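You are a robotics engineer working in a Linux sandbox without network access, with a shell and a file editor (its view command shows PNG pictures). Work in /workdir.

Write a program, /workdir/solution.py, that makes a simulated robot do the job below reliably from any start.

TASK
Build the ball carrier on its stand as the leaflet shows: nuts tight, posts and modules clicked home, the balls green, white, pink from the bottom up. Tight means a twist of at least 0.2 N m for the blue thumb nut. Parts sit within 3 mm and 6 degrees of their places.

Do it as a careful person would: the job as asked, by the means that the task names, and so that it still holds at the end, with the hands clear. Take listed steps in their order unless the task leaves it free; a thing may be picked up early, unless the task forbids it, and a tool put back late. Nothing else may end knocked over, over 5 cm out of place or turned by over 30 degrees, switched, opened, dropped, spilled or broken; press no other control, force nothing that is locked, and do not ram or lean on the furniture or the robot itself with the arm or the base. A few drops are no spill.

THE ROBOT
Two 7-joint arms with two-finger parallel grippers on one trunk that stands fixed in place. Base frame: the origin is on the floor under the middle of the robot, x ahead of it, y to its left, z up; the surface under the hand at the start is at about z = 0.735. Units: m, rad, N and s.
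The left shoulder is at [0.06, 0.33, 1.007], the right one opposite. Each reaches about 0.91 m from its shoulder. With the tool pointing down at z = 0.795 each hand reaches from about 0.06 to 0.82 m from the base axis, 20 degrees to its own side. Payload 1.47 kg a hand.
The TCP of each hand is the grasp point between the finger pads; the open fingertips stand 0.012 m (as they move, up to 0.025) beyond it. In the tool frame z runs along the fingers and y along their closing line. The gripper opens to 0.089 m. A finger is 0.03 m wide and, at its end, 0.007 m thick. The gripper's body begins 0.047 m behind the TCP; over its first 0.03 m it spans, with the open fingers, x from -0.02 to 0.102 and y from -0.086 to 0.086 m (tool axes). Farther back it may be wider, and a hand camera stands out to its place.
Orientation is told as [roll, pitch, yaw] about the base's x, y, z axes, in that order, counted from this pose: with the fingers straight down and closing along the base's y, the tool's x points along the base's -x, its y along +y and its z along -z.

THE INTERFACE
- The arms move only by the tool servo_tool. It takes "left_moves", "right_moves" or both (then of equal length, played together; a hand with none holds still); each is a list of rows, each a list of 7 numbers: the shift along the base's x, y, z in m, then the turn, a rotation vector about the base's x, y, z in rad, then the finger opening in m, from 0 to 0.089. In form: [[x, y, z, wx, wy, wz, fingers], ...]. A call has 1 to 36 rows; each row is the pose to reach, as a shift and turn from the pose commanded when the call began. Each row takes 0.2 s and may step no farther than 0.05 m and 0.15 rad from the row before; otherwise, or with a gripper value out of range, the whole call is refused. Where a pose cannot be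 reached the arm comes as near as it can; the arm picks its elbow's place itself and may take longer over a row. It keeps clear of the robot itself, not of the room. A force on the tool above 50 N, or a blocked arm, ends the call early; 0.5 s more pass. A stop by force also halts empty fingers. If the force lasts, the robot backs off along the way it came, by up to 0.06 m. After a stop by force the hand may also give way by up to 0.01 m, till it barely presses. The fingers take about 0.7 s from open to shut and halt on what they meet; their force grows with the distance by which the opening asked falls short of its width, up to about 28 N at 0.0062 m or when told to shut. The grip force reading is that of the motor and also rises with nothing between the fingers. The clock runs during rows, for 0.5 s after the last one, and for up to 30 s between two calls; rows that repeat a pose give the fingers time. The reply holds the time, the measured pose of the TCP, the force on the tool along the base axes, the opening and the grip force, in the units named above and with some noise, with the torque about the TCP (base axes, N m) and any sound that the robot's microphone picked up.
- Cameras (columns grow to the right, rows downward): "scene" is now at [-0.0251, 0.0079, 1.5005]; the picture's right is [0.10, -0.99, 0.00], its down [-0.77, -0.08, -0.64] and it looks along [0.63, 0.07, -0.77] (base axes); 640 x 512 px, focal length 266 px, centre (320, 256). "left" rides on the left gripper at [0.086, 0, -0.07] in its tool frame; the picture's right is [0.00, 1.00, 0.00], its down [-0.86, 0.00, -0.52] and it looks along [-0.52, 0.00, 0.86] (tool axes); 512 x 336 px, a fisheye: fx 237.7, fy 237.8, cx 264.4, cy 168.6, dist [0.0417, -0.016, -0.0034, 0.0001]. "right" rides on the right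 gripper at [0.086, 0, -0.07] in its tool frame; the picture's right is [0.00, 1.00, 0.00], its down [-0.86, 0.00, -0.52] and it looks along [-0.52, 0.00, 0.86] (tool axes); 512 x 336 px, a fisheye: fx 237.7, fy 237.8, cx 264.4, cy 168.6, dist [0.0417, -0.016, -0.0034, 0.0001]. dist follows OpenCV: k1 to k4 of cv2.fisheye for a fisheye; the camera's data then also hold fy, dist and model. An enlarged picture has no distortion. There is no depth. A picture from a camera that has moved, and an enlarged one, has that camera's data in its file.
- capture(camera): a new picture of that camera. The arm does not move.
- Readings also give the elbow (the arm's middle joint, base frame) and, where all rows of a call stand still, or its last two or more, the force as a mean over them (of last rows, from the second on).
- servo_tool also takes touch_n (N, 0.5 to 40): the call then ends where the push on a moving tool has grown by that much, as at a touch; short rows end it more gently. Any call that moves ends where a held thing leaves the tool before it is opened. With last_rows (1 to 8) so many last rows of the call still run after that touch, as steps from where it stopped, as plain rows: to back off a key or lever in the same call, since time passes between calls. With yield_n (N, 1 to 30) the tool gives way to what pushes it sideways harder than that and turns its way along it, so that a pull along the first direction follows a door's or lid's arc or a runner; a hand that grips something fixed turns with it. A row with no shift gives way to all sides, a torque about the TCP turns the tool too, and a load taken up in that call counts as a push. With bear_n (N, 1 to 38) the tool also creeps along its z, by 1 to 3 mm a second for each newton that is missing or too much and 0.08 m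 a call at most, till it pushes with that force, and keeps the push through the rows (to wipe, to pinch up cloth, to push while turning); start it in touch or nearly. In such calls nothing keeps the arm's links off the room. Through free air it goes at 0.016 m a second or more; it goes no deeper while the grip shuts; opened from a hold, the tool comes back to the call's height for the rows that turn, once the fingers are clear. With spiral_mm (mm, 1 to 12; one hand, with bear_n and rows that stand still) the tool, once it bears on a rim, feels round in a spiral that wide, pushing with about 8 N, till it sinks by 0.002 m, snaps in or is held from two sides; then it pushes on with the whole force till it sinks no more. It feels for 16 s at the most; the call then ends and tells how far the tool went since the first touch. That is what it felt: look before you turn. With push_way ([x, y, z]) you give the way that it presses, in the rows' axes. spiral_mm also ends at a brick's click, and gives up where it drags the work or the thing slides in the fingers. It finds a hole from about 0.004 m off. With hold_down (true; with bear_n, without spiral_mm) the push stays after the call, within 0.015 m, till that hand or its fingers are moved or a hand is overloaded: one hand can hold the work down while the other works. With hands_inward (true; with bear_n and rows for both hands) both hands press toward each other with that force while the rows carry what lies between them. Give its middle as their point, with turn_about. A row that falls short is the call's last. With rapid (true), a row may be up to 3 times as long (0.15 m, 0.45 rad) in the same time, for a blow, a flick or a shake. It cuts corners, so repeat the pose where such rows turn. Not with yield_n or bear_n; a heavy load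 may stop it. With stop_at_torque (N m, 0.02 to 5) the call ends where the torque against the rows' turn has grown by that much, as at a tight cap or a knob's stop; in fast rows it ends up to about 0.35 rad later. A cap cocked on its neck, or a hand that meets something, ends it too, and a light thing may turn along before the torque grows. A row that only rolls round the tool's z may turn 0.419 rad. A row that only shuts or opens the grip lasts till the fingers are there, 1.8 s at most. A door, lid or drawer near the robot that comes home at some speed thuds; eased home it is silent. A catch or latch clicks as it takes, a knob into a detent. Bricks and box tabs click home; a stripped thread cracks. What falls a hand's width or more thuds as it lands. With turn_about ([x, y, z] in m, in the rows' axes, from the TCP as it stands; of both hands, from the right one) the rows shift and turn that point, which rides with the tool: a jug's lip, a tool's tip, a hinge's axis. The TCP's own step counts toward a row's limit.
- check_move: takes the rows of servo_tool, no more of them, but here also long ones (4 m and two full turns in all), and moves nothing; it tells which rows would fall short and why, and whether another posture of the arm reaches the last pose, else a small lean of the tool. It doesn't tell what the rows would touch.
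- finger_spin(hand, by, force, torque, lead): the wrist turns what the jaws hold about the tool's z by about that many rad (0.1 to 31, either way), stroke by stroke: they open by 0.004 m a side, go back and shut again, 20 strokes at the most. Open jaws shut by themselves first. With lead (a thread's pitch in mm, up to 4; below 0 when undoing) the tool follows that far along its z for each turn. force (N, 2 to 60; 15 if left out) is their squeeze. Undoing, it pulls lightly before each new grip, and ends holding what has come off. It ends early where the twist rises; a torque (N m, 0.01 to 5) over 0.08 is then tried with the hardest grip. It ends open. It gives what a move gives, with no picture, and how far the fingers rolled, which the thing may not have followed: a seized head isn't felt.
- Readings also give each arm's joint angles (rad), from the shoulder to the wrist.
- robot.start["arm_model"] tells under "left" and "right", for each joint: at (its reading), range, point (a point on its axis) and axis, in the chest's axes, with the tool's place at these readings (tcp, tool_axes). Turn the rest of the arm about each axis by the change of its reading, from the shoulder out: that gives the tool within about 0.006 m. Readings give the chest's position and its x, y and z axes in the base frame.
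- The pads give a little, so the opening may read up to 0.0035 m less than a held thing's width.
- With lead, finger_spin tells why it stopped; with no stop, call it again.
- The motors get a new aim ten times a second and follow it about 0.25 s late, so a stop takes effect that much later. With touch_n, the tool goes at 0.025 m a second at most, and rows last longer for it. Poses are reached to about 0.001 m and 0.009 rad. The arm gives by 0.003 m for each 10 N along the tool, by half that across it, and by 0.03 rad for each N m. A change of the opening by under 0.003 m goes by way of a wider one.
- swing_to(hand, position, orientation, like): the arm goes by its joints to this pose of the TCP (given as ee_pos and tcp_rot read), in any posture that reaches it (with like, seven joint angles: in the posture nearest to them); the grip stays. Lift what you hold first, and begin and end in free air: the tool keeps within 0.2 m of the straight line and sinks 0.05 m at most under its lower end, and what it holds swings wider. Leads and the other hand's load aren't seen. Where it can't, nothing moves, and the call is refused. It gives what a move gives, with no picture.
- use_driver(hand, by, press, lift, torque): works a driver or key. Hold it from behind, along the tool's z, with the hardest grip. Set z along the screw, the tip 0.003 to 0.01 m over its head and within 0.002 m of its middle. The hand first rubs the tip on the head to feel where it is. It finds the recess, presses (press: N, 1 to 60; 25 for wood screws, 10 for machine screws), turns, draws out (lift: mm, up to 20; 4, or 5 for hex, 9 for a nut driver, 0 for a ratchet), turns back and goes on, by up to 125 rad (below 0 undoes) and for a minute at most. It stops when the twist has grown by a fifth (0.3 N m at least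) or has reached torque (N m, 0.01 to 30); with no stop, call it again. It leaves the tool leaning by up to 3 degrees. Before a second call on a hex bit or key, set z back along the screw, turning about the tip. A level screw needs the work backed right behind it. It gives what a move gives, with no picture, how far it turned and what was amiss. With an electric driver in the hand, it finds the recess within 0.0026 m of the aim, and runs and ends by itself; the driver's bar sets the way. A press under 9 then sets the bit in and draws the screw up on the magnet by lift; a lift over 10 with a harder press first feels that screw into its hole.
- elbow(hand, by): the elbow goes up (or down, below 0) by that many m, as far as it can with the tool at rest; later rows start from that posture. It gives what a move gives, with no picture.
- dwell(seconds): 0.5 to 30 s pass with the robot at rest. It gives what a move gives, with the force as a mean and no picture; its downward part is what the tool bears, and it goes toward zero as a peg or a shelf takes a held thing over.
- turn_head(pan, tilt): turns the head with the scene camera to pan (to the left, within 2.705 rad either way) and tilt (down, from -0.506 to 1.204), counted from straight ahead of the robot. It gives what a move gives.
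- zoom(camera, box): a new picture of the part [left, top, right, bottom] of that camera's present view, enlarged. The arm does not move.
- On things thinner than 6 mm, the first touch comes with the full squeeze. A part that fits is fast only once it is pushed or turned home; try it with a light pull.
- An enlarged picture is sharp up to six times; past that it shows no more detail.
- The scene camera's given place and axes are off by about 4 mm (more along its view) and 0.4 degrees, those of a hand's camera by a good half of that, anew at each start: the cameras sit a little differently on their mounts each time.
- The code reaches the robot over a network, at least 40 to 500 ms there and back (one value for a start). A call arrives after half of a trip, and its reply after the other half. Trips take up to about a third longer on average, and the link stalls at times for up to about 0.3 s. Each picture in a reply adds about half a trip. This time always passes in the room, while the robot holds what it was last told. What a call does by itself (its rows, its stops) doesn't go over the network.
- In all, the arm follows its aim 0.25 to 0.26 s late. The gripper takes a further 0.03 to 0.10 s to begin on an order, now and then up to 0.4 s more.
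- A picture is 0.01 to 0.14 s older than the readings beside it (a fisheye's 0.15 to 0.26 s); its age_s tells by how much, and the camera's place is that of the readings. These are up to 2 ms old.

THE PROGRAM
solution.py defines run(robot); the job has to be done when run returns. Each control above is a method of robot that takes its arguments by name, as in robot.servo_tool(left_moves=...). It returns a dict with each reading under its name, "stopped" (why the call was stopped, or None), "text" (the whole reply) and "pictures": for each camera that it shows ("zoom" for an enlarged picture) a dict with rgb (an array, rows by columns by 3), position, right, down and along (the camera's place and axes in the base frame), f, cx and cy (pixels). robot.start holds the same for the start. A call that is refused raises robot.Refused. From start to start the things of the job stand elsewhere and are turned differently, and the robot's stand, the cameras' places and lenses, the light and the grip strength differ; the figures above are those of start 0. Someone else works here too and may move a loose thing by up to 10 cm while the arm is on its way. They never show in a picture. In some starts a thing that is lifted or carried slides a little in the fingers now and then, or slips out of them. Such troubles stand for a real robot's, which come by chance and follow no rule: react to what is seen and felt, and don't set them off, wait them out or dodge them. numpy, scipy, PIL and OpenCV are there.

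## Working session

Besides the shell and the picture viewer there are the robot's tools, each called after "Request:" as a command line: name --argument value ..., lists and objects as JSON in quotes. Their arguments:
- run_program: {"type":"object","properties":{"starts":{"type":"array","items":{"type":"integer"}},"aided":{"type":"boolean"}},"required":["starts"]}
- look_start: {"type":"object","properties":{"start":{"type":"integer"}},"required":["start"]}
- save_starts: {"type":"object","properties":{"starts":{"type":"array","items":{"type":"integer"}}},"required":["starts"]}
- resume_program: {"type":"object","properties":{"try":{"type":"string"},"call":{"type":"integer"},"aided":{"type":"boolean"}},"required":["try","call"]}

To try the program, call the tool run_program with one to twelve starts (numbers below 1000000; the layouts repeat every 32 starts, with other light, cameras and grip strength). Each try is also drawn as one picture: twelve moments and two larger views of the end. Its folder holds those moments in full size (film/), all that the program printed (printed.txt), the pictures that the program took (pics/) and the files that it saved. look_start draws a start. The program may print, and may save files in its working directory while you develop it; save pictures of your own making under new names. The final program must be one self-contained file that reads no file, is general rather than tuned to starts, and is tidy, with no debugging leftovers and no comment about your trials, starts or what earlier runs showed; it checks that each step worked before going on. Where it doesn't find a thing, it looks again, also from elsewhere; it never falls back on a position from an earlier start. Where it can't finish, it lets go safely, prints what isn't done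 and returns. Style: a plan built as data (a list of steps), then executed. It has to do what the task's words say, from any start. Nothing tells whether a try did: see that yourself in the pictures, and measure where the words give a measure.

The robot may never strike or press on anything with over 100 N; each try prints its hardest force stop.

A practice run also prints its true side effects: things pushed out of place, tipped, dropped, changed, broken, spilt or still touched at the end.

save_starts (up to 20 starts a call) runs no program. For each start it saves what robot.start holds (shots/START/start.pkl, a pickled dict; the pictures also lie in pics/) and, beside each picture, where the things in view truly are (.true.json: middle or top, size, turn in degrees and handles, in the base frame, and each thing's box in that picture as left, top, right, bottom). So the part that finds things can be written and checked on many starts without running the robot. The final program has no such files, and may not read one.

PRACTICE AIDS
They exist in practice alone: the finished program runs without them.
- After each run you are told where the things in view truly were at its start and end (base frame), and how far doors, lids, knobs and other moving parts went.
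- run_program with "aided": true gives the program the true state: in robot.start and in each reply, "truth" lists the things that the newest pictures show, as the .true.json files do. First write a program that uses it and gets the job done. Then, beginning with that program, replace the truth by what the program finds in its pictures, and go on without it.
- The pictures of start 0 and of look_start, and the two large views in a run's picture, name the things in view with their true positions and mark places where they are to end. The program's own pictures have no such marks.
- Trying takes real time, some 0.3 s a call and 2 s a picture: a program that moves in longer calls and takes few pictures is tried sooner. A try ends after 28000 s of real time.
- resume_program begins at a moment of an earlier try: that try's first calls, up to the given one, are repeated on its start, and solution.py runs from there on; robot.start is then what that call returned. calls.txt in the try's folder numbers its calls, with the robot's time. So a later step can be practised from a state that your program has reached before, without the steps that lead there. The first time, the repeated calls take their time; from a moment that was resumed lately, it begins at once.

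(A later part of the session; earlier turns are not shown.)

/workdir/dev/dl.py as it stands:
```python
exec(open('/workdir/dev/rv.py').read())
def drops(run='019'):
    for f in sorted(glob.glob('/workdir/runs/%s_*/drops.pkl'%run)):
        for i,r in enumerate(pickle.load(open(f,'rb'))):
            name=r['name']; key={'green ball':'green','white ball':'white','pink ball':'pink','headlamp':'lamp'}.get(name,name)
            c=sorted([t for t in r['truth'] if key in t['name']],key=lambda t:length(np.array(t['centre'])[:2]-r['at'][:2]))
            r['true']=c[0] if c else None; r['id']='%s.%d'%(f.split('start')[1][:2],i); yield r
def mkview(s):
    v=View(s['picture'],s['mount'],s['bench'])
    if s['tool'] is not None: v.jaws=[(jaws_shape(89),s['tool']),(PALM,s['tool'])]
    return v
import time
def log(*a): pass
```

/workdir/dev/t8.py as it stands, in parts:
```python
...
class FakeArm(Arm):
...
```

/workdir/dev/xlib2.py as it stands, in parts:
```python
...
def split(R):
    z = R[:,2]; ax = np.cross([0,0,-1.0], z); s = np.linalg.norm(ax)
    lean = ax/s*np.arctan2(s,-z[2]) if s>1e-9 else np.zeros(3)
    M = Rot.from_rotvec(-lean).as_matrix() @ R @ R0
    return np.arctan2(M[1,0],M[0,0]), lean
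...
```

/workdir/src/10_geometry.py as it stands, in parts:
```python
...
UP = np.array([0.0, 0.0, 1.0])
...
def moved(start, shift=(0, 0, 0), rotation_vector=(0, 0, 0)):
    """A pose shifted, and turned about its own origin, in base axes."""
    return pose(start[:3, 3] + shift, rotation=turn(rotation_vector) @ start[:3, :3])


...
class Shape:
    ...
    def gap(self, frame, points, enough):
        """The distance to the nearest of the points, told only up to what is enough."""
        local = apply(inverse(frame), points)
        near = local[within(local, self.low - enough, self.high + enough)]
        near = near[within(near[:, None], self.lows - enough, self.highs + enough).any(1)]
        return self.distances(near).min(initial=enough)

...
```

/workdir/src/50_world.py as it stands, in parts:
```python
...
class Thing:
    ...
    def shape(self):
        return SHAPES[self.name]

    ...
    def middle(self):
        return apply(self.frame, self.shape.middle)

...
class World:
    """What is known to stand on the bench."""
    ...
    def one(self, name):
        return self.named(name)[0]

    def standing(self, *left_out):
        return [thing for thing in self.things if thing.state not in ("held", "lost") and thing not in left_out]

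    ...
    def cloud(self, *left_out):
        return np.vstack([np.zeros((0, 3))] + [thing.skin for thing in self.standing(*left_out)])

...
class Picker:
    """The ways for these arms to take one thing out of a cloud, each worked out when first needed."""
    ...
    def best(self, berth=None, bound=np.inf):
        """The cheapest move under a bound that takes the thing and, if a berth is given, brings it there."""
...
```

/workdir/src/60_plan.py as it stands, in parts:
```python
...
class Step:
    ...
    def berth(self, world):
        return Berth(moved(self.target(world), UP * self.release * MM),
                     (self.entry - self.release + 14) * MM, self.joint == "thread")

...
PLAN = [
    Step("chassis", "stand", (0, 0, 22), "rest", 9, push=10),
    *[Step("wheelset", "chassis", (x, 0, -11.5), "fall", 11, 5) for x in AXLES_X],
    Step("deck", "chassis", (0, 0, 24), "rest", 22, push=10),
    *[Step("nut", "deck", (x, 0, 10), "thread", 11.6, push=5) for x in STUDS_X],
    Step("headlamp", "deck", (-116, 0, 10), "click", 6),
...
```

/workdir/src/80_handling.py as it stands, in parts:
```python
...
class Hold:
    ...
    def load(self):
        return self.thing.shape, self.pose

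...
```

```bash
cd /workdir; cat dev/r1.py dev/devlog.py dev/mk.py dev/ed.py dev/lg.sh dev/t8.py; ls
```

```text
def run(robot):
    b=Builder(robot); i=-1
    try:
        b.persist(b.lookout.survey)
        for i in range(LAST):
            log('=== STEP',i,PLAN[i].part,'real',round(time.time()-_L['t0']))
            pickle.dump([(t.name,t.frame,t.state) for t in b.world.things],open('world%02d.pkl'%i,'wb'))
            try: b.persist(b.advance,PLAN[i])
            except Trouble as e:
                if i not in (1,2,4,5,6,7,9): raise
                print('skipped',i,e); b.handler.recover()
                b.world.things[:]=[t for t in b.world.things if t.state!='lost']
        for a in b.mover.arms: b.mover.park(a)
        b.lookout.overview()
        print('all done')
    except Trouble as e: print('stopped at',i,e)
    except Exception:
        import traceback; print('CRASH at',i,traceback.format_exc()[-900:])
    print('calls',_L['n'],'real',round(time.time()-_L['t0']),'clicks',b.link.clicks)
import pickle, time, base64, zlib
def _fmt(v):
    if isinstance(v,np.ndarray) and v.shape==(4,4):
        rv=np.degrees(turn_between(pose(yaw=yaw_of(v)),v))
        return '[%.1f %.1f %.1f y%.1f%s]'%(*(v[:3,3]-[0,0,TABLE_Z])*1e3,np.degrees(yaw_of(v)),' t%.1f,%.1f'%tuple(rv[:2]) if length(rv)>0.05 else '')
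    if isinstance(v,np.ndarray): return '('+' '.join('%.2f'%x for x in v.ravel())+')'
    if isinstance(v,float): return '%.2f'%v
    return str(v)
_L={'n':0,'t':0,'f':None,'t0':time.time()}
def log(*a):
    if _L['f'] is None: _L['f']=open('log.txt','w')
    _L['f'].write('%d t%.0f '%(_L['n'],_L['t'])+' '.join(map(_fmt,a))+'\n'); _L['f'].flush()
_call=Link.call
def _logged(self,control,**k):
    _L['n']+=1
    r=_call(self,control,**k)
    _L['t']=r.get('clock',_L['t'])
    keep=[l for l in r['text'].split('\n') if l.strip() and not l.startswith(('left_','right_','chest','head','clock','left joints','right joints'))]
    if keep and control not in ('zoom','capture'): log('   >',control,' / '.join(keep).replace('the force on the tool changed by as much as was asked','TOUCH').split('; the commanded pose')[0][:300], *[l for l in keep if 'ound' in l or 'hear' in l])
    if control not in ('zoom','capture'):
        if 'g' not in _L: _L['g']=open('arms.txt','w')
        _L['g'].write('%d %s %s\n'%(_L['n'],control,' '.join('%s %s %s q %s e %s w %s'%(h[0],r[h+'_ee_pos'],r[h+'_tcp_rot'],r[h+'_joint angles'],r[h+'_elbow'],r[h+'_gripper_width']) for h in ('left','right') if h+'_moves' in k or k.get('hand')==h))); _L['g'].flush()
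    if 'truth' in r: _L['truth']=r['truth']
    return r
Link.call=_logged
def keep(views,name,point,world):
    _L['k']=_L.get('k',0)+1
    pickle.dump(dict(name=name,point=point,world=[(t.name,t.frame,t.state) for t in world.things],views=[dict(picture=v.picture,mount=inverse(v.given)@v.frame,bench=v.bench,tool=v.jaws[0][1]) for v in views]),open('exam%03d.pkl'%_L['k'],'wb'))
    return 'exam%03d'%_L['k']
# usage: mk.py runfile LAST [run step]  -> solution.py (with embedded state)
import sys,glob,zlib,base64,pickle,py_compile
rf,last=sys.argv[1],int(sys.argv[2])
s='\n\n'.join(open(f).read() for f in sorted(glob.glob('/workdir/src/*.py'))+['/workdir/dev/devlog.py','/workdir/dev/devrun.py',rf])+f'\nLAST={last}\n'
if len(sys.argv)>3:
    d=open(f'/workdir/runs/{sys.argv[3]}/state{int(sys.argv[4]):02d}.pkl','rb').read()
    s+='STATE=%r\n'%base64.b64encode(zlib.compress(d)); print('resume call',pickle.loads(d)['n'])
open('/workdir/solution.py','w').write(s); py_compile.compile('/workdir/solution.py',doraise=True)
def edit(f,*pairs):
    s=open('/workdir/src/'+f).read()
    for a,b in pairs:
        assert s.count(a)==1,(f,a,s.count(a))
        s=s.replace(a,b)
    open('/workdir/src/'+f,'w').write(s)
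def between(f,a,b,new):
    s=open('/workdir/src/'+f).read(); i=s.index(a); j=s.index(b,i) if b else len(s)
    open('/workdir/src/'+f,'w').write(s[:i]+new+s[j:])
#!/bin/bash
# lg.sh run fromstep tostep [pattern]
grep -v "doubt" /workdir/runs/$1/log.txt | sed 's/the commanded pose.*//; s/stopped in row [0-9]* ([a-z]* hand)://; s/servo_tool//; s/ elbow / e/; s/the [a-z]* tool went since the first touch/went/; s/it sank and bears again, or is held from two sides/SANK/; s/ heard: [a-z]*$//' | awk -v a="STEP $2 " -v b="STEP $3 " 'index($0,a){p=1} index($0,b){p=0} p' | grep -E "${4:-.}" | cut -c1-190
# offline planner check on true layouts
exec(open('/workdir/dev/t6.py').read().split("if __name__")[0])
STANDS={0:(611,105),1:(610,207),2:(574,109),3:(528,63),4:(619,160),5:(516,14),6:(672,55),7:(516,58),9:(567,119),11:(627,53),13:(571,152),14:(529,174),15:(677,118),17:(585,108),18:(523,108),8:(522,210)}
class FakeArm(Arm):
    def __init__(s,side): s.side=side; s.sign=1 if side=='left' else -1; s.shoulder=np.array([0.06,s.sign*0.33,1.007]); s.shunned=[]
class FakeView:
    def __init__(s,c): s.c=c
    def shows(s,p): return np.ones(p.shape[:-1],bool)
    def over_bench(s,p): return s.sample(0,p,0)>0
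    def sample(s,col,p,b): return ((p[...,0]>s.c[0]-0.265)&(p[...,1]>s.c[1]-0.44)).astype(float)
def layout(k):
    fs=sorted(glob.glob('/workdir/runs/0[12]*_start%d/world00.pkl'%k)+glob.glob('/workdir/runs/0[2-9]*_start%d/world00.pkl'%(k+32)))
    if fs and fs[-1]>'/workdir/runs/017':
        w=World(); w.things+=[Thing(*t) for t in pickle.load(open(fs[-1],'rb'))]
        return w,FakeView(w.one('stand').frame[:3,3])
    w=World(); c=np.array([*STANDS[k],735])*MM
    for n,d,yaw in (('stand',(0,0),-90),('post holder',(58,-300),90),('ball tray',(-10,-300),90),('wheel tray',(33,274),90),('gear',(-77,505),0),('leaflet',(148,10),0),('leaflet',(148,800),0)):
        w.things.append(Thing(n,pose(c+np.array([*d,0])*MM,np.radians(yaw)),'fixed'))
    for x in (-69,-23,23,69): w.things.append(Thing('post',w.one('post holder').frame@pose([x*MM,0,0.015])))
    for n,ts in truth(k).items():
        for t in ts:
            if n not in SHAPES: continue
            yaw=np.radians(t['yaw']); p=np.array(t['centre'])-turn(UP*yaw)@SHAPES[n].middle; p[2]=max(0.735,p[2]) if n=='wheelset' or 'ball' in n else 0.735
            w.things.append(Thing(n,pose(p,yaw)))
    return w,FakeView(c)
def log(*a): pass
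if __name__=='__main__':
  arms=[FakeArm('left'),FakeArm('right')]
  for k in map(int,sys.argv[1].split(',')):
    w,view=layout(k); out=[]; T0=time.time(); P=Planner(w,arms)
    for st in PLAN:
        t0=time.time()
        for tries in range(8):
            try: move,spot=P.next_move(st,view)
            except Trouble as e: out.append('%s:NONE'%st.part); move=None; break
            if spot is None: break
            out.append('<%s %s%d/%.1f to %d,%d>'%(move.thing.name,move.arm.side[0],round(np.degrees(np.arcsin((move.thing.frame@move.pick.tool)[2,0]))),move.cost,*(spot[:2,3]*1e3))); move.thing.frame=spot
        th=move.thing if move else w.named(st.part,'loose')[0]
        if move:
            a=move.arm; berth=st.berth(w)
            s=moved(th.frame@move.pick.tool,UP*LIFT); g=moved(berth.frame@move.place.tool,UP*berth.hover)
            r=route(a,s,g,None,move.pick.width,w.cloud(th),(th.shape,inverse(move.pick.tool)))
            if move.cost>1.5 or not r: out.append('%s:%s%d/%.1f%s'%(st.part[:6],a.side[0],round(np.degrees(np.arcsin((move.thing.frame@move.pick.tool)[2,0]))),move.cost,'' if r else ' NOROUTE'))
        th.frame=st.target(w); th.state='built'
        if time.time()-t0>10: out.append('[%s %.0fs]'%(st.part[:4],time.time()-t0))
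    print(k,' '.join(out),'%.0fs'%(time.time()-T0),flush=True)
__pycache__
dev
pics
runs
shots
solution.py
src
start0
```

```bash
cd /workdir; for s in 12 16; do echo "== $s"; dev/lg.sh 020_start$s 0 5 "STEP|MOVE|TROUBLE|found|moved" | sed 's/np.float64//g' | head -30; done; echo == 4;  dev/lg.sh 020_start4 10 15 "STEP|MOVE|TROUBLE|heard|seated|lowered" | sed 's/np.float64//g' | head -50
```

```text
== 12
41 t103 === STEP 0 chassis real 199
45 t108 MOVE nut left 0 0.00 [529.3 -82.6 -0.0 y0.1] to [324.3 -50.1 0.0 y0.0] (0, 0, 0, 0, (0.0), (5.8))
64 t144 MOVE nut left 0 0.45 [585.5 135.1 -0.0 y0.1] to [324.3 189.9 0.0 y0.0] (0, 0, 0, 0, (0.0), (5.8))
83 t184 MOVE chassis right 0 0.00 [429.0 230.4 -0.0 y-93.5] to None (0, 0, 0, 0, (0.0), (10.0))
100 t232 === STEP 1 wheelset real 358
104 t238 MOVE wheelset left 0 1.34 [549.0 316.6 0.3 y2.5] to None (0, 90, 0, 0, (0.0), (5.5))
120 t269 === STEP 2 wheelset real 406
124 t275 MOVE wheelset left 0 0.64 [600.5 -17.9 0.3 y1.7] to None (0, 90, 0, 0, (0.0), (5.5))
140 t304 === STEP 3 deck real 447
144 t310 MOVE nut left 0 0.00 [324.3 -50.1 0.0 y0.0] to [322.8 -49.5 0.0 y0.0] (0, 0, 0, 0, (0.0), (5.8))
163 t344 MOVE nut left 0 0.00 [322.8 -49.5 0.0 y0.0] to [322.8 -49.5 0.0 y0.0] (0, 0, 0, 0, (0.0), (5.8))
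182 t378 MOVE nut left 0 0.00 [322.8 -49.5 0.0 y0.0] to [322.8 -49.5 0.0 y0.0] (0, 0, 0, 0, (0.0), (5.8))
201 t412 MOVE nut left 0 0.00 [322.8 -49.5 0.0 y0.0] to [322.8 -49.5 0.0 y0.0] (0, 0, 0, 0, (0.0), (5.8))
220 t446 MOVE nut left 0 0.00 [322.8 -49.5 0.0 y0.0] to [322.8 -49.5 0.0 y0.0] (0, 0, 0, 0, (0.0), (5.8))
239 t481 MOVE nut left 0 0.00 [322.8 -49.5 0.0 y0.0] to [322.8 -49.5 0.0 y0.0] (0, 0, 0, 0, (0.0), (5.8))
258 t515 MOVE nut left 0 0.00 [322.8 -49.5 0.0 y0.0] to [322.8 -49.5 0.0 y0.0] (0, 0, 0, 0, (0.0), (5.8))
277 t549 MOVE nut left 0 0.00 [322.8 -49.5 0.0 y0.0] to [322.8 -49.5 0.0 y0.0] (0, 0, 0, 0, (0.0), (5.8))
296 t585 MOVE nut left 0 0.00 [322.8 -49.5 0.0 y0.0] to [322.8 -49.5 0.0 y0.0] (0, 0, 0, 0, (0.0), (5.8))
315 t618 MOVE nut left 0 0.00 [322.8 -49.5 0.0 y0.0] to [322.8 -49.5 0.0 y0.0] (0, 0, 0, 0, (0.0), (5.8))
334 t651 MOVE nut left 0 0.00 [322.8 -49.5 0.0 y0.0] to [322.8 -49.5 0.0 y0.0] (0, 0, 0, 0, (0.0), (5.8))
353 t685 MOVE nut left 0 0.00 [322.8 -49.5 0.0 y0.0] to [322.8 -49.5 0.0 y0.0] (0, 0, 0, 0, (0.0), (5.8))
372 t718 MOVE nut left 0 0.00 [322.8 -49.5 0.0 y0.0] to [322.8 -49.5 0.0 y0.0] (0, 0, 0, 0, (0.0), (5.8))
391 t752 MOVE nut left 0 0.00 [322.8 -49.5 0.0 y0.0] to [322.8 -49.5 0.0 y0.0] (0, 0, 0, 0, (0.0), (5.8))
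410 t785 MOVE nut left 0 0.00 [322.8 -49.5 0.0 y0.0] to [322.8 -49.5 0.0 y0.0] (0, 0, 0, 0, (0.0), (5.8))
429 t818 MOVE nut left 0 0.00 [322.8 -49.5 0.0 y0.0] to [322.8 -49.5 0.0 y0.0] (0, 0, 0, 0, (0.0), (5.8))
448 t851 MOVE nut left 0 0.00 [322.8 -49.5 0.0 y0.0] to [322.8 -49.5 0.0 y0.0] (0, 0, 0, 0, (0.0), (5.8))
467 t884 MOVE nut left 0 0.00 [322.8 -49.5 0.0 y0.0] to [322.8 -49.5 0.0 y0.0] (0, 0, 0, 0, (0.0), (5.8))
486 t918 MOVE nut left 0 0.00 [322.8 -49.5 0.0 y0.0] to [322.8 -49.5 0.0 y0.0] (0, 0, 0, 0, (0.0), (5.8))
505 t951 MOVE nut left 0 0.00 [322.8 -49.5 0.0 y0.0] to [322.8 -49.5 0.0 y0.0] (0, 0, 0, 0, (0.0), (5.8))
524 t986 MOVE nut left 0 0.00 [322.8 -49.5 0.0 y0.0] to [322.8 -49.5 0.0 y0.0] (0, 0, 0, 0, (0.0), (5.8))
== 16
36 t91 === STEP 0 chassis real 222
40 t98 MOVE wheelset left 0 0.00 [585.5 364.6 0.3 y163.6] to [353.6 -50.5 0.3 y0.0] (0, 90, 0, 0, (0.0), (5.5))
59 t139 MOVE chassis left 0 0.00 [479.0 332.4 -0.0 y-95.1] to None (0, 0, 0, 0, (0.0), (10.0))
75 t174 === STEP 1 wheelset real 321
79 t182 MOVE wheelset left 0 1.42 [701.1 582.0 0.3 y39.7] to None (0, 90, 0, 0, (0.0), (5.5))
95 t213 === STEP 2 wheelset real 368
99 t218 MOVE wheelset left 0 0.64 [353.6 -50.5 0.3 y0.0] to None (0, 90, 0, 0, (0.0), (5.5))
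115 t248 === STEP 3 deck real 410
119 t254 MOVE motor left 0 0.00 [395.7 69.0 -0.0 y-13.1] to [373.5 -24.4 -0.0 y0.0] (0, 90, 0, 0, (0.0), (10.0))
138 t292 MOVE motor left 0 0.00 [373.5 -24.4 -0.0 y0.0] to [373.5 -24.4 -0.0 y0.0] (0, 90, 0, 0, (0.0), (10.0))
157 t328 MOVE motor left 0 0.00 [373.5 -24.4 -0.0 y0.0] to [373.5 -24.4 -0.0 y0.0] (0, 90, 0, 0, (0.0), (10.0))
176 t365 MOVE motor left 0 0.00 [373.5 -24.4 -0.0 y0.0] to [373.5 -24.4 -0.0 y0.0] (0, 90, 0, 0, (0.0), (10.0))
195 t400 MOVE motor left 0 0.00 [373.5 -24.4 -0.0 y0.0] to [373.5 -24.4 -0.0 y0.0] (0, 90, 0, 0, (0.0), (10.0))
214 t435 MOVE motor left 0 0.00 [373.5 -24.4 -0.0 y0.0] to [373.5 -24.4 -0.0 y0.0] (0, 90, 0, 0, (0.0), (10.0))
233 t470 MOVE motor left 0 0.00 [373.5 -24.4 -0.0 y0.0] to [373.5 -24.4 -0.0 y0.0] (0, 90, 0, 0, (0.0), (10.0))
252 t505 MOVE motor left 0 0.00 [373.5 -24.4 -0.0 y0.0] to [373.5 -24.4 -0.0 y0.0] (0, 90, 0, 0, (0.0), (10.0))
271 t539 MOVE motor left 0 0.00 [373.5 -24.4 -0.0 y0.0] to [373.5 -24.4 -0.0 y0.0] (0, 90, 0, 0, (0.0), (10.0))
290 t572 MOVE motor left 0 0.00 [373.5 -24.4 -0.0 y0.0] to [373.5 -24.4 -0.0 y0.0] (0, 90, 0, 0, (0.0), (10.0))
309 t607 MOVE motor left 0 0.00 [373.5 -24.4 -0.0 y0.0] to [373.5 -24.4 -0.0 y0.0] (0, 90, 0, 0, (0.0), (10.0))
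328 t641 MOVE motor left 0 0.00 [373.5 -24.4 -0.0 y0.0] to [373.5 -24.4 -0.0 y0.0] (0, 90, 0, 0, (0.0), (10.0))
347 t675 MOVE motor left 0 0.00 [373.5 -24.4 -0.0 y0.0] to [373.5 -24.4 -0.0 y0.0] (0, 90, 0, 0, (0.0), (10.0))
366 t710 MOVE motor left 0 0.00 [373.5 -24.4 -0.0 y0.0] to [373.5 -24.4 -0.0 y0.0] (0, 90, 0, 0, (0.0), (10.0))
385 t744 MOVE motor left 0 0.00 [373.5 -24.4 -0.0 y0.0] to [373.5 -24.4 -0.0 y0.0] (0, 90, 0, 0, (0.0), (10.0))
404 t778 MOVE motor left 0 0.00 [373.5 -24.4 -0.0 y0.0] to [373.5 -24.4 -0.0 y0.0] (0, 90, 0, 0, (0.0), (10.0))
423 t812 MOVE motor left 0 0.00 [373.5 -24.4 -0.0 y0.0] to [373.5 -24.4 -0.0 y0.0] (0, 90, 0, 0, (0.0), (10.0))
442 t847 MOVE motor left 0 0.00 [373.5 -24.4 -0.0 y0.0] to [373.5 -24.4 -0.0 y0.0] (0, 90, 0, 0, (0.0), (10.0))
461 t883 MOVE motor left 0 0.00 [373.5 -24.4 -0.0 y0.0] to [373.5 -24.4 -0.0 y0.0] (0, 90, 0, 0, (0.0), (10.0))
480 t919 MOVE motor left 0 0.00 [373.5 -24.4 -0.0 y0.0] to [373.5 -24.4 -0.0 y0.0] (0, 90, 0, 0, (0.0), (10.0))
499 t953 MOVE motor left 0 0.00 [373.5 -24.4 -0.0 y0.0] to [373.5 -24.4 -0.0 y0.0] (0, 90, 0, 0, (0.0), (10.0))
518 t988 MOVE motor left 0 0.00 [373.5 -24.4 -0.0 y0.0] to [373.5 -24.4 -0.0 y0.0] (0, 90, 0, 0, (0.0), (10.0))
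== 4
399 t1231 === STEP 10 post real 1375
403 t1239 MOVE post left 10 2.19 [683.9 -70.5 15.0 y90.0] to None (0, 0, 0, 10, (0.0), (20.0))
417 t1274 lowered 8.10 [649.8 206.3 64.1 y-89.7 t-0.1,-0.2] (0.10 0.80 0.70) (0.02 0.06 -0.01)
425 t1286    >  heard: snap /  TOUCH
425 t1286 lowered 0.27 [649.4 207.1 56.3 y-89.7 t-0.0,-0.4] (0.50 0.20 -1.00) (-0.01 -0.07 0.07)
425 t1286 seated [649.4 207.1 56.3 y-89.7 t-0.0,-0.4] [649.3 206.8 56.0 y-89.7]
428 t1290 === STEP 11 post real 1435
432 t1296 MOVE post left -20 4.27 [683.9 -116.5 15.0 y90.0] to None (0, 0, 0, -20, (-0.0), (20.0))
446 t1335 lowered 2.39 [649.4 154.8 58.4 y-89.5 t0.2,0.3] (1.10 -1.00 0.00) (0.04 0.01 -0.07)
447 t1338    >  heard: snap /  TOUCH
447 t1338 lowered -0.81 [649.3 154.9 55.2 y-89.2 t0.4,0.3] (-0.90 -1.70 0.00) (0.20 0.15 -0.06)
447 t1338 seated [649.3 154.9 55.2 y-89.2 t0.4,0.3] [649.4 155.4 56.0 y-89.2]
449 t1342    >  heard: pop
450 t1342 === STEP 12 post real 1491
454 t1349 MOVE post right -20 4.28 [683.9 -162.5 15.0 y90.0] to None (0, 0, 0, -20, (-0.0), (20.0))
468 t1387 lowered -0.46 [596.7 206.9 55.5 y-89.1] (0.70 0.30 0.70) (-0.01 -0.05 0.02)
469 t1389    >  heard: snap
469 t1389 lowered -1.75 [597.3 206.8 54.2 y-89.1 t0.0,-0.1] (0.10 1.20 5.00) (-0.10 0.05 0.00)
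469 t1389 seated [597.3 206.8 54.2 y-89.1 t0.0,-0.1] [596.5 206.8 56.0 y-89.2]
472 t1393 === STEP 13 post real 1542
476 t1399 MOVE post right 10 1.57 [684.0 -208.5 15.0 y90.0] to None (0, 0, 0, 10, (0.0), (20.0))
490 t1435 lowered 9.22 [597.0 154.0 65.2 y-89.2 t-0.0,-0.1] (0.30 -0.10 1.30) (0.03 0.00 0.00)
498 t1448 lowered 1.37 [595.3 154.3 57.4 y-89.3 t0.1,-0.1] (0.10 -0.50 2.00) (-0.03 -0.01 0.01)
499 t1450    >  heard: snap /  TOUCH
499 t1450 lowered 0.48 [596.1 154.9 56.5 y-89.3 t0.4,-0.2] (0.80 2.50 -0.40) (0.05 -0.07 -0.02)
499 t1450 seated [596.1 154.9 56.5 y-89.3 t0.4,-0.2] [595.5 154.2 56.0 y-89.1]
502 t1454 === STEP 14 teal frame real 1596
506 t1460 MOVE teal frame left 0 0.14 [409.7 144.1 -0.0 y67.8] to None (0, 0, 0, 0, (0.0), (5.0))
519 t1497 lowered 44.43 [622.9 181.3 170.4 y-89.3 t-0.1,-0.0] (0.10 0.30 -0.20) (0.04 0.01 -0.01)
519 t1497 seated [622.9 181.3 170.4 y-89.3 t-0.1,-0.0] [623.0 181.1 126.0 y-89.1]
520 t1498    >  heard: snap, pop heard: snap, pop
```

```bash
cd /workdir; ls runs/020_start12 runs/020_start12/film
```

```text
runs/020_start12:
arms.txt
calls.txt
film
film.png
log.txt
pics
printed.txt
solution.py
world00.pkl
world01.pkl
world02.pkl
world03.pkl

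runs/020_start12/film:
00_0s.png
01_53s.png
02_85s.png
03_122s.png
04_177s.png
05_275s.png
06_341s.png
07_478s.png
08_661s.png
09_863s.png
10_958s.png
11_1114s.png
```

```bash
cd /workdir; cat > /tmp/w.py <<'E'
import pickle,sys,numpy as np
for t in pickle.load(open(sys.argv[1],'rb')):
    f=t[1]; print(t[0],t[2],np.round(f[:3,3]*1e3-[0,0,735],1),round(np.degrees(np.arctan2(f[1,0],f[0,0])),1))
E
python /tmp/w.py runs/020_start12/world03.pkl | grep -E "deck|stand|wheelset|chassis"; python /tmp/w.py runs/020_start16/world03.pkl | grep -E "deck|stand|wheelset|chassis"; python - <<'E'
from PIL import Image
a=Image.open('/workdir/runs/020_start12/film/06_341s.png'); b=Image.open('/workdir/runs/020_start16/film/06_341s.png') if False else None
print(a.size)
E
ls runs/020_start16/film; cat dev/t6.py | head -30; cat dev/t15.py
```

```text
stand fixed [522.8  60.5   0. ] -90.2
chassis built [523.  60.  22.] -89.9
wheelset built [523.2 -50.   10.5] -89.9
wheelset built [522.8 170.   10.5] -89.9
deck loose [ 420.2 -100.2   -0. ] -90.5
stand fixed [573.5 158.8  -0. ] -90.5
chassis built [573.6 159.4  22. ] -90.5
wheelset built [574.5 269.4  10.5] -90.5
wheelset built [572.6  49.4  10.5] -90.5
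deck loose [481.1   5.    0. ] -91.3
(640, 400)
00_0s.png
01_52s.png
02_86s.png
03_132s.png
04_187s.png
05_276s.png
06_344s.png
07_476s.png
08_656s.png
09_854s.png
10_948s.png
11_1088s.png
exec(open('/workdir/dev/common.py').read())
import time
files=sorted(glob.glob('/workdir/runs/00[89]_start*/scene.pkl'),key=lambda f:int(f.split('start')[1].split('/')[0]))
D={int(f.split('start')[1].split('/')[0]):pickle.load(open(f,'rb')) for f in files}
NAMES={'cart chassis':'chassis','wheelset':'wheelset','cart deck':'deck','teal rack frame':'teal frame','purple rack frame':'purple frame','green cargo ball':'green ball','white cargo ball':'white ball','pink cargo ball':'pink ball','rack cross':'cross','blue thumb nut':'nut','drive motor':'motor','battery block':'battery','receiver block':'receiver','headlamp':'headlamp'}
def truth(k):
    T={}
    for t in json.load(open(f'/workdir/shots/{k%32}/pics/000_scene.true.json'))['things']: T.setdefault(NAMES.get(t['name'],t['name']),[]).append(t)
    return T
import json
if __name__=='__main__':
  for k in map(int,sys.argv[2].split(',')) if len(sys.argv)>2 else D:
    d=D[k]; v=View(stitched(*d['tiles'])); T=truth(k)
    for n in sys.argv[1].split(','):
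        t0=time.time(); sh=SHAPES[n]
        F=search(v,sh,FOLDS.get(n,0),[0.58,0.08],[0.36,0.6])
        out=[]
        for fr,share,sc in F:
            c=apply(fr,sh.middle)
            if n in T:
                e=min(T[n],key=lambda t:length(c[:2]-t['centre'][:2])); err=length(c[:2]-e['centre'][:2])*1e3
                out.append('%s%.2f/%.2f e%.0f y%.0f'%('*' if err<20 else '',share,sc,err,np.degrees(wrap(yaw_of(fr)-np.radians(e['yaw']),2*np.pi/max(1,FOLDS.get(n,1000))))))
            else: out.append('%.2f/%.2f (%.0f %.0f y%.0f)'%(share,sc,fr[0,3]*1e3,fr[1,3]*1e3,np.degrees(yaw_of(fr))))
        print(k,n,' | '.join(out),'%.1fs'%(time.time()-t0))
# planner on random layouts drawn like the known ones
import sys,glob
src=open('/workdir/dev/t8.py').read()
exec(src.split("if __name__=='__main__'")[0])
real=layout; Ls={k:real(k)[0] for k in sorted(STANDS)}
pool={}
for w in Ls.values():
    s=w.one('stand').frame[:3,3]
    for t in w.things:
        if t.state=='loose' and t.name!='post': pool.setdefault(t.name if t.shape.radius>0.06 and t.name in('chassis','deck','wheelset') else 'ball' if 'ball' in t.name else 'small',[]).append((t.middle-s,yaw_of(t.frame)))
def layout(seed):
    r=np.random.default_rng(seed); k=r.choice([0,1,2,3,4,5,6,7,9,11,13,15,17,18]); w0,v=real(k); s=w0.one('stand').frame[:3,3]
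    w=World(); w.things=[t for t in w0.things if t.state=='fixed' or t.name=='post']
    for n in ['chassis','deck','wheelset','wheelset']+[st.part for st in PLAN[4:] if st.part!='post']:
        P=pool.get(n,pool['ball' if 'ball' in n else 'small']); tree=cKDTree(np.vstack([o.skin[o.skin[:,2]<0.8][:,:2] for o in w.things]))
        for i in range(3000):
            d,yaw=P[r.integers(len(P))]; p=s+d+r.normal(0,0.02,3); p[2]=0.735
            yaw=yaw+r.normal(0,0.08) if n in('chassis','deck') else r.uniform(0,6.28)
            t=Thing(n,pose(p,yaw)@resting(n,UPRIGHT))
            if min(length((p-[0.06,g*0.33,0])[:2]) for g in(1,-1))<0.8 and (p-s)[0]>-0.245 and (p-s)[1]>-0.45 and tree.query(t.skin[:,:2])[0].min()>0.016: break
        else: print('crowded',n)
        w.things.append(t)
    return w,v
exec("if 1:"+src.split("if __name__=='__main__':")[1].replace("move.cost>1.5","move.cost>6").replace("t0>10","t0>40"))
```

View /workdir/runs/020_start12/film/06_341s.png

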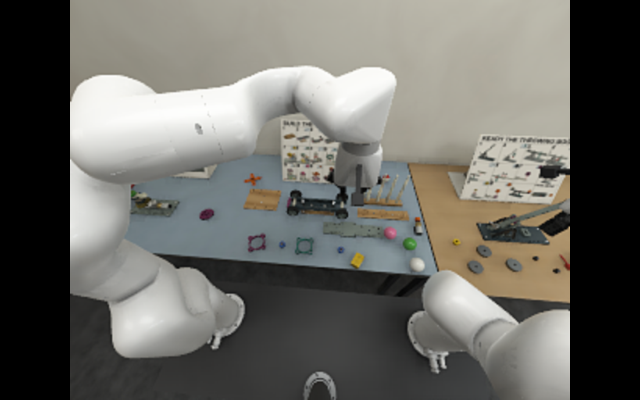

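```bash
cd /workdir; cat dev/common.py | head; cat > /tmp/d12.py <<'E'
import sys
exec(open('/workdir/dev/t8.py').read().split("if __name__=='__main__'")[0])
arms=[FakeArm('left'),FakeArm('right')]
for k in (12,16):
    w=World(); w.things+=[Thing(*t) for t in pickle.load(open(f'/workdir/runs/020_start{k}/world03.pkl','rb'))]
    for t in w.things:
        if t.state=='loose' and t.name!='post': print(t.name,np.round(t.middle[:2]*1e3),end='; ')
    print()
    deck=w.one('deck'); cloud=w.cloud(deck)
    for r in (0,0.015,0.03): print('gap',r,[(t.name,round(deck.shape.gap(moved(deck.frame,UP*r),t.skin,0.01)*1e3,1)) for t in w.standing(deck) if deck.shape.gap(moved(deck.frame,UP*r),t.skin,0.01)<0.01])
    P=Picker(arms,deck,cloud); m=P.best(); print(m and m.cost); m=P.best(PLAN[3].berth(w)); print(m and m.cost)
E
python /tmp/d12.py
```

```text
import glob, pickle, sys, inspect
for f in sorted(glob.glob('/workdir/src/*.py')): exec(compile(open(f).read(),f,'exec'))
exec(open('/workdir/dev/models.py').read())
sys.path.insert(0,'/workdir/dev')
from orth import pack
np.set_printoptions(precision=2,suppress=True,linewidth=200)
def draw(view,shape,frame,others=(),scale=1.0,reach=1.5,im=None):
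    if im is None: im=(255*(view.picture['rgb'][:,:,::-1]/255.)**0.75).astype(np.uint8)
    im=cv2.resize(im,None,fx=scale,fy=scale,interpolation=cv2.INTER_AREA if scale<1 else cv2.INTER_CUBIC)
    P,N,C=outline(view,shape,frame,others)
deck [ 420. -100.]; nut [324. -50.]; nut [324. 190.]; motor [ 451. -379.]; battery [ 281. -114.]; receiver [ 639. -144.]; teal frame [329. 100.]; purple frame [328. 299.]; green ball [ 362. -324.]; pink ball [ 406. -251.]; cross [685. 423.]; white ball [ 279. -334.]; headlamp [ 734. -279.]; 
gap 0 [('pink ball', np.float64(0.9))]
gap 0.015 [('pink ball', np.float64(-3.8))]
gap 0.03 [('wheelset', np.float64(9.5)), ('pink ball', np.float64(-3.1))]
None
None
deck [481.   5.]; nut [ 372. -149.]; nut [338. 318.]; motor [399.  82.]; battery [649.  -6.]; receiver [332.  98.]; teal frame [355. 206.]; purple frame [377. 544.]; green ball [ 626. -300.]; pink ball [ 456. -185.]; cross [374. 393.]; white ball [ 796. -254.]; headlamp [ 384. -243.]; 
gap 0 [('wheelset', np.float64(1.5))]
gap 0.015 [('wheelset', np.float64(-1.7))]
gap 0.03 [('wheelset', np.float64(-2.6))]
None
None
```

```bash
cd /workdir; grep -c "pop" runs/0*/log.txt | grep -v ":0"; grep -n -B3 "heard: pop" runs/0*/log.txt | cut -c1-200 | head -60; cat dev/drops.py; for r in 014 015 016 017 018 019 020; do echo "-- $r"; for d in runs/${r}_start*; do n=$(grep -c -i "left the\|leaves\|thud" $d/log.txt 2>/dev/null); echo -n "${d#*start}:$n "; done; echo; done
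```

```text
runs/013_start11/log.txt:2
runs/017_start11/log.txt:1
runs/017_start13/log.txt:1
runs/020_start4/log.txt:2
runs/013_start11/log.txt-127-290 t919    > servo_tool the left tool went since the first touch: [0.0009, 0.0001, -0.0048] / stopped in row 6 (left hand): it sank and bears again, or is held from two s
runs/013_start11/log.txt-128-290 t919 pressed -4.75 [622.1 21.8 51.2 y-89.7 t-0.2,0.5] (0.10 0.20 -0.50) (0.02 -0.05 0.01)
runs/013_start11/log.txt-129-291 t921 pressed -5.46 [622.4 21.7 50.5 y-89.6 t-0.2,0.0] (-14.70 4.70 29.40) (0.15 0.15 0.10)
runs/013_start11/log.txt:130:292 t924    > servo_tool heard: pop heard: pop
--
runs/013_start11/log.txt-141-314 t969    > servo_tool the left tool went since the first touch: [-0.0001, 0.0, -0.0052] / heard: snap / stopped in row 6 (left hand): it sank and bears again, or is hel
runs/013_start11/log.txt-142-314 t969 pressed -4.45 [621.5 22.7 75.5 y-89.4 t0.1,0.1] (0.30 0.10 0.60) (0.01 0.02 -0.03)
runs/013_start11/log.txt-143-315 t972 pressed -4.65 [622.1 22.5 75.3 y-89.4 t-0.0,0.1] (-11.10 2.50 30.20) (0.16 0.54 0.07)
runs/013_start11/log.txt:144:316 t974    > servo_tool heard: pop heard: pop
--
runs/017_start11/log.txt-280-661 t1491 review [623.0 79.2 245.9 y-89.4 t-0.1,-0.2] kept 0.84 [621.4 79.3 245.8 y-89.3 t-0.1,-0.0] slid 0.83 [621.5 79.3 245.6 y-89.2 t-0.0,0.2] 17.50
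runs/017_start11/log.txt-281-662 t1491 sight deck 0.75 [622.2 61.1 46.0 y-89.1] [621.9 59.5 46.0 y-89.2]
runs/017_start11/log.txt-282-664 t1495 above [621.6 80.0 235.0 y-89.3 t-0.1,-0.0] [621.9 81.1 218.0 y-89.1]
runs/017_start11/log.txt:283:665 t1497    > servo_tool heard: pop, pop / stopped in row 11 (left hand): TOUCH heard: pop, pop
--
runs/017_start13/log.txt-336-593 t1252    > servo_tool stopped in row 3 (right hand): TOUCH
runs/017_start13/log.txt-337-593 t1252 lowered 34.56 [629.1 -163.6 49.6 y135.4 t0.0,1.5] (-0.90 -1.60 -4.30) (-0.13 0.49 0.18)
runs/017_start13/log.txt-338-597 t1255 review [630.8 -162.1 49.5 y135.2 t0.2,0.9] kept 0.72 [630.8 -162.1 49.5 y135.4 t0.1,1.0] slid 0.74 [630.9 -161.9 48.6 y135.2 t1.7,0.7] 12.30
runs/017_start13/log.txt:339:598 t1256    > servo_tool heard: pop heard: pop
--
runs/020_start4/log.txt-221-447 t1338    > servo_tool heard: snap / stopped in row 8 (left hand): TOUCH heard: snap
runs/020_start4/log.txt-222-447 t1338 lowered -0.81 [649.3 154.9 55.2 y-89.2 t0.4,0.3] (-0.90 -1.70 0.00) (0.20 0.15 -0.06)
runs/020_start4/log.txt-223-447 t1338 seated [649.3 154.9 55.2 y-89.2 t0.4,0.3] [649.4 155.4 56.0 y-89.2]
runs/020_start4/log.txt:224:449 t1342    > servo_tool heard: pop heard: pop
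import sys,glob,re
for R in sorted(glob.glob('/workdir/runs/%s_*'%sys.argv[1])):
    try: L=open(R+'/log.txt').read().split('\n')
    except: continue
    A={int(l.split()[0]):l for l in open(R+'/arms.txt')}
    k=0
    for l in L:
        if ' MOVE ' in l: name=re.search(r'MOVE (.*) (left|right)',l).group(1); k+=1
        if ' closed ' in l: t0=float(l.split()[1][1:]); p0=re.search(r'\[(.*?)\]',A[int(l.split()[0])]).group(1)
        if ('held thing left' in l and 'TROUBLE' not in l) or 'has left the hand' in l:
            n=int(l.split()[0]); a=A.get(n) or A[max(x for x in A if x<n)]
            print(R[-11:],'lift#',k,name,'dt',float(l.split()[1][1:])-t0,'from',p0,'at',re.search(r'\[(.*?)\]',a).group(1),'thud' if 'thud' in l else '')
-- 014
5: 
-- 015
5:0 
-- 016
5: 
-- 017
0:1 1:0 11:4 13:0 17:0 2:7 3:0 5:4 7:0 9:1 
-- 018
0:2 11:7 15:1 18:2 2:2 3:1 33:1 4:1 41:2 5:4 6:0 7:4 
-- 019
32:7 35:10 37:6 39:4 41:2 43:4 45:8 49:5 
-- 020
10:2 12:0 15:2 16:0 18:1 19:1 2:11 33:1 4:1 41:1 6:1 8:1 
```

```bash
cd /workdir; for r in 017 018 019 020; do python dev/drops.py $r 2>&1 | cut -c1-170; done; grep -h -i "thud\|left the" runs/020_start10/log.txt runs/020_start15/log.txt | cut -c1-200
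```

```text
017_start11 lift# 1 battery dt 2.0 from 0.6107, 0.2065, 0.7627 at 0.6108, 0.2056, 0.7928 
017_start11 lift# 13 battery dt 4.0 from 0.4015, -0.1297, 0.7614 at 0.4129, -0.1221, 0.8617 
/017_start2 lift# 2 receiver dt 8.0 from 0.6489, 0.0108, 0.7616 at 0.3132, 0.2792, 0.7952 
/017_start2 lift# 28 battery dt 4.0 from 0.3617, -0.0336, 0.7627 at 0.3795, -0.0248, 0.862 
/017_start2 lift# 31 battery dt 5.0 from 0.4506, -0.125, 0.7617 at 0.475, -0.0845, 0.8616 
/017_start5 lift# 18 purple frame dt 6.0 from 0.326, 0.1874, 0.7581 at 0.3261, 0.1877, 1.0294 thud
018_start11 lift# 6 deck dt 4.0 from 0.5129, -0.1022, 0.7596 at 0.5322, -0.0258, 0.8685 
018_start11 lift# 19 purple frame dt 8.0 from 0.419, 0.2763, 0.756 at 0.4866, 0.2115, 1.0328 thud
018_start11 lift# 24 cross dt 8.0 from 0.4222, 0.4458, 0.7685 at 0.5701, 0.1654, 1.042 thud
018_start15 lift# 1 wheelset dt 1.0 from 0.7078, 0.2935, 0.7847 at 0.7084, 0.2938, 0.8141 
018_start18 lift# 17 post dt 4.0 from 0.5822, -0.2638, 0.8885 at 0.5814, -0.2632, 1.0858 thud
/018_start2 lift# 7 nut dt 6.0 from 0.6582, 0.0989, 0.7629 at 0.6314, 0.1255, 0.8632 thud
018_start41 lift# 1 nut dt 7.0 from 0.5658, -0.0059, 0.7631 at 0.4753, 0.0545, 0.8281 
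/018_start5 lift# 7 deck dt 4.0 from 0.3819, -0.1828, 0.7558 at 0.3896, -0.1592, 0.8303 
/018_start7 lift# 8 nut dt 5.0 from 0.329, 0.1834, 0.7633 at 0.3774, 0.1366, 0.8629 thud
Traceback (most recent call last):
  File "/workdir/dev/drops.py", line 12, in <module>
    print(R[-11:],'lift#',k,name,'dt',float(l.split()[1][1:])-t0,'from',p0,'at',re.search(r'\[(.*?)\]',a).group(1),'thud' if 'thud' in l else '')
                            ^^^^
NameError: name 'name' is not defined
/020_start2 lift# 3 receiver dt 2.0 from 0.6504, 0.011, 0.7623 at 0.6498, 0.0121, 0.7914 
/020_start2 lift# 3 receiver dt 11.0 from 0.6504, 0.011, 0.7623 at 0.4719, -0.259, 0.7917 
/020_start2 lift# 9 nut dt 6.0 from 0.658, 0.1005, 0.7624 at 0.6442, 0.111, 0.8398 
/020_start2 lift# 13 motor dt 6.0 from 0.493, -0.3277, 0.7723 at 0.5428, -0.1216, 0.8881 thud
/020_start2 lift# 18 receiver dt 2.0 from 0.4713, -0.2694, 0.7625 at 0.4711, -0.2695, 0.7923 
/020_start2 lift# 22 post dt 7.0 from 0.6335, -0.2131, 0.8857 at 0.5797, 0.014, 0.9704 
/020_start2 lift# 29 motor dt 2.0 from 0.4222, 0.0787, 0.7723 at 0.4221, 0.0789, 0.8029 
/020_start2 lift# 29 motor dt 3.0 from 0.4222, 0.0787, 0.7723 at 0.4223, 0.0779, 0.8017 
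521 t1318    > servo_tool heard: thud heard: thud
558 t1400    > servo_tool heard: thud heard: thud
530 t1452    > servo_tool heard: thud heard: thud
567 t1534    > servo_tool heard: thud heard: thud
```

```bash
cd /workdir; grep -h -B4 -A1 "TROUBLE" runs/020_start{6,8,10,15,19,33,41,4}/log.txt | sed 's/np.float64//g' | grep -v "doubt\|^--" | cut -c1-210 | grep -E "TROUBLE|inspect|MOVE|moved" | head -70
```

```text
79 t171 MOVE headlamp right 10 3.14 [739.7 1.8 -0.0 y-57.3] to [436.4 -92.7 -0.0 y0.0] (1, 270, 0, 10, (0.0), (10.0))
82 t181 inspect headlamp 0.86 [740.0 1.7 -0.0 y-57.2] [739.7 1.8 -0.0 y-57.3]
85 t186 TROUBLE the jaws did not close on the headlamp
91 t194 moved headlamp [740.0 1.7 -0.0 y-57.2] [774.5 62.5 -0.0 y-59.7]
226 t711 MOVE headlamp left 20 3.72 [774.5 62.5 -0.0 y-59.7] to None (0, 180, 0, 20, (7.04), (12.0))
229 t719 inspect headlamp 0.78 [777.0 60.3 -0.0 y120.7] [774.5 62.5 -0.0 y-59.7]
229 t719 TROUBLE the headlamp lies otherwise than was planned for
235 t727 MOVE headlamp left 20 5.87 [777.0 60.3 -0.0 y120.7] to None (0, 0, 0, 20, (7.04), (12.0))
238 t735 inspect headlamp 0.82 [775.4 61.7 -0.0 y-59.7] [777.0 60.3 -0.0 y120.7]
238 t735 TROUBLE the headlamp lies otherwise than was planned for
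244 t743 MOVE headlamp left 20 4.87 [775.4 61.7 -0.0 y-59.7] to None (1, 270, 0, 20, (1.54), (10.0))
160 t343 MOVE nut left 0 0.00 [385.1 -54.3 -0.0 y0.1] to None (0, 0, 0, 0, (0.0), (5.8))
163 t351 inspect nut 0.65 [385.5 -55.4 -0.0 y-0.0] [385.1 -54.3 -0.0 y0.1]
166 t356 TROUBLE the jaws did not close on the nut
172 t364 moved nut [385.5 -55.4 -0.0 y0.1] [437.4 -81.0 -0.0 y-0.0]
188 t550 MOVE nut left 20 3.13 [781.6 67.7 -0.0 y0.1] to [512.2 18.3 -0.0 y0.0] (0, 0, 0, 20, (9.0), (4.52))
191 t564 inspect nut 0.55 [781.1 67.7 -0.0 y0.0] [781.6 67.7 -0.0 y0.1]
191 t564 TROUBLE the nut is not where it was
171 t640 MOVE nut left 0 0.17 [402.3 497.0 -0.0 y0.3] to None (0, 0, 0, 0, (0.0), (5.8))
174 t649 inspect nut 0.56 [401.8 496.6 -0.0 y0.0] [402.3 497.0 -0.0 y0.3]
174 t649 TROUBLE the nut is not where it was
40 t109 MOVE wheelset left 0 0.00 [711.6 267.6 0.3 y107.3] to [403.8 -209.4 0.3 y0.0] (0, 90, 0, 0, (0.0), (5.5))
43 t121 inspect wheelset 0.71 [676.0 297.1 0.7 y2.9 t-0.1,-0.0] [711.6 267.6 0.3 y107.3]
43 t121 TROUBLE the wheelset lies otherwise than was planned for
49 t132 MOVE wheelset left 0 0.00 [676.0 297.1 0.7 y-177.1 t-0.1,-0.0] to [403.8 -209.4 0.3 y0.0] (0, 90, 0, 0, (0.0), (5.5))
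228 t847 MOVE headlamp left 0 0.00 [415.1 -89.6 -0.0 y69.5] to None (0, 0, 0, 0, (0.0), (12.0))
231 t856 inspect headlamp 0.92 [415.1 -89.6 -0.0 y-113.8] [415.1 -89.6 -0.0 y69.5]
231 t856 TROUBLE the headlamp lies otherwise than was planned for
237 t866 MOVE headlamp left 0 0.00 [415.1 -89.6 -0.0 y-113.8] to None (0, 0, 0, 0, (0.0), (12.0))
```

```bash
cd /workdir; grep -l "229 t719 inspect headlamp" runs/020_*/log.txt; grep -l "231 t856 inspect headlamp" runs/020_*/log.txt; grep -l "191 t564 inspect nut" runs/020_*/log.txt;  grep -l "174 t649 inspect nut" runs/020_*/log.txt; cat dev/pic.py; cat dev/ex.py
```

```text
runs/020_start6/log.txt
runs/020_start4/log.txt
runs/020_start15/log.txt
runs/020_start33/log.txt
# pic.py run cols scale call...  -> /tmp/m.png
import sys,glob,cv2,numpy as np
def picmap(run):
    R=f'/workdir/runs/{run}/'; calls=[int(l.split()[0]) for l in open(R+'calls.txt') if l.split()[-1]=='zoom']
    fs=sorted(glob.glob(R+'pics/*zoom.png'),key=lambda f:int(f.split('/')[-1].split('_')[0]))
    if len(calls)!=len(fs): print('mismatch',len(calls),len(fs))
    return dict(zip(calls,fs))
if __name__=='__main__':
    cols,sc=int(sys.argv[2]),float(sys.argv[3]); ims=[]; run=sys.argv[1]
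    for c in sys.argv[4:]:
        if ':' in c: run,c=c.split(':')
        i=cv2.imread(picmap(run)[int(c)]); i=(255*(i/255.)**0.8).astype(np.uint8)
        i=cv2.resize(i,None,fx=sc,fy=sc,interpolation=cv2.INTER_AREA if sc<1 else cv2.INTER_CUBIC); cv2.putText(i,c,(3,14),0,0.5,(0,255,255),1); ims.append(i)
    H=max(i.shape[0] for i in ims); W=max(i.shape[1] for i in ims); M=np.zeros((-(-len(ims)//cols)*H,cols*W,3),np.uint8)
    for k,i in enumerate(ims): M[k//cols*H:k//cols*H+i.shape[0],k%cols*W:k%cols*W+i.shape[1]]=i
    cv2.imwrite('/tmp/m.png',M)
exec(open('/workdir/dev/dl.py').read())
def exam(run,k):
    d=pickle.load(open('/workdir/runs/%s/exam%03d.pkl'%(run,k),'rb')); w=World(); w.things+=[Thing(*t) for t in d['world']]
    return d['name'],d['point'],w,[mkview(s) for s in d['views']]
def crop(v,point,r,im,size=330):
    c=v.project(point); h=int(r/v.pixel_size(point)); s=im.shape[0]/v.rgb.shape[0]
    return cv2.resize(cv2.getRectSubPix(im,(int(2*h*s),int(2*h*s)),tuple(map(float,c*s))),(size,size),interpolation=cv2.INTER_AREA)
def fieldim(v,c): return cv2.cvtColor((np.clip(v.field(c),0,1)*255).astype(np.uint8),cv2.COLOR_GRAY2BGR)
def rawim(v): return np.ascontiguousarray(np.asarray(v.picture['rgb'])[...,::-1]).astype(np.uint8)
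```

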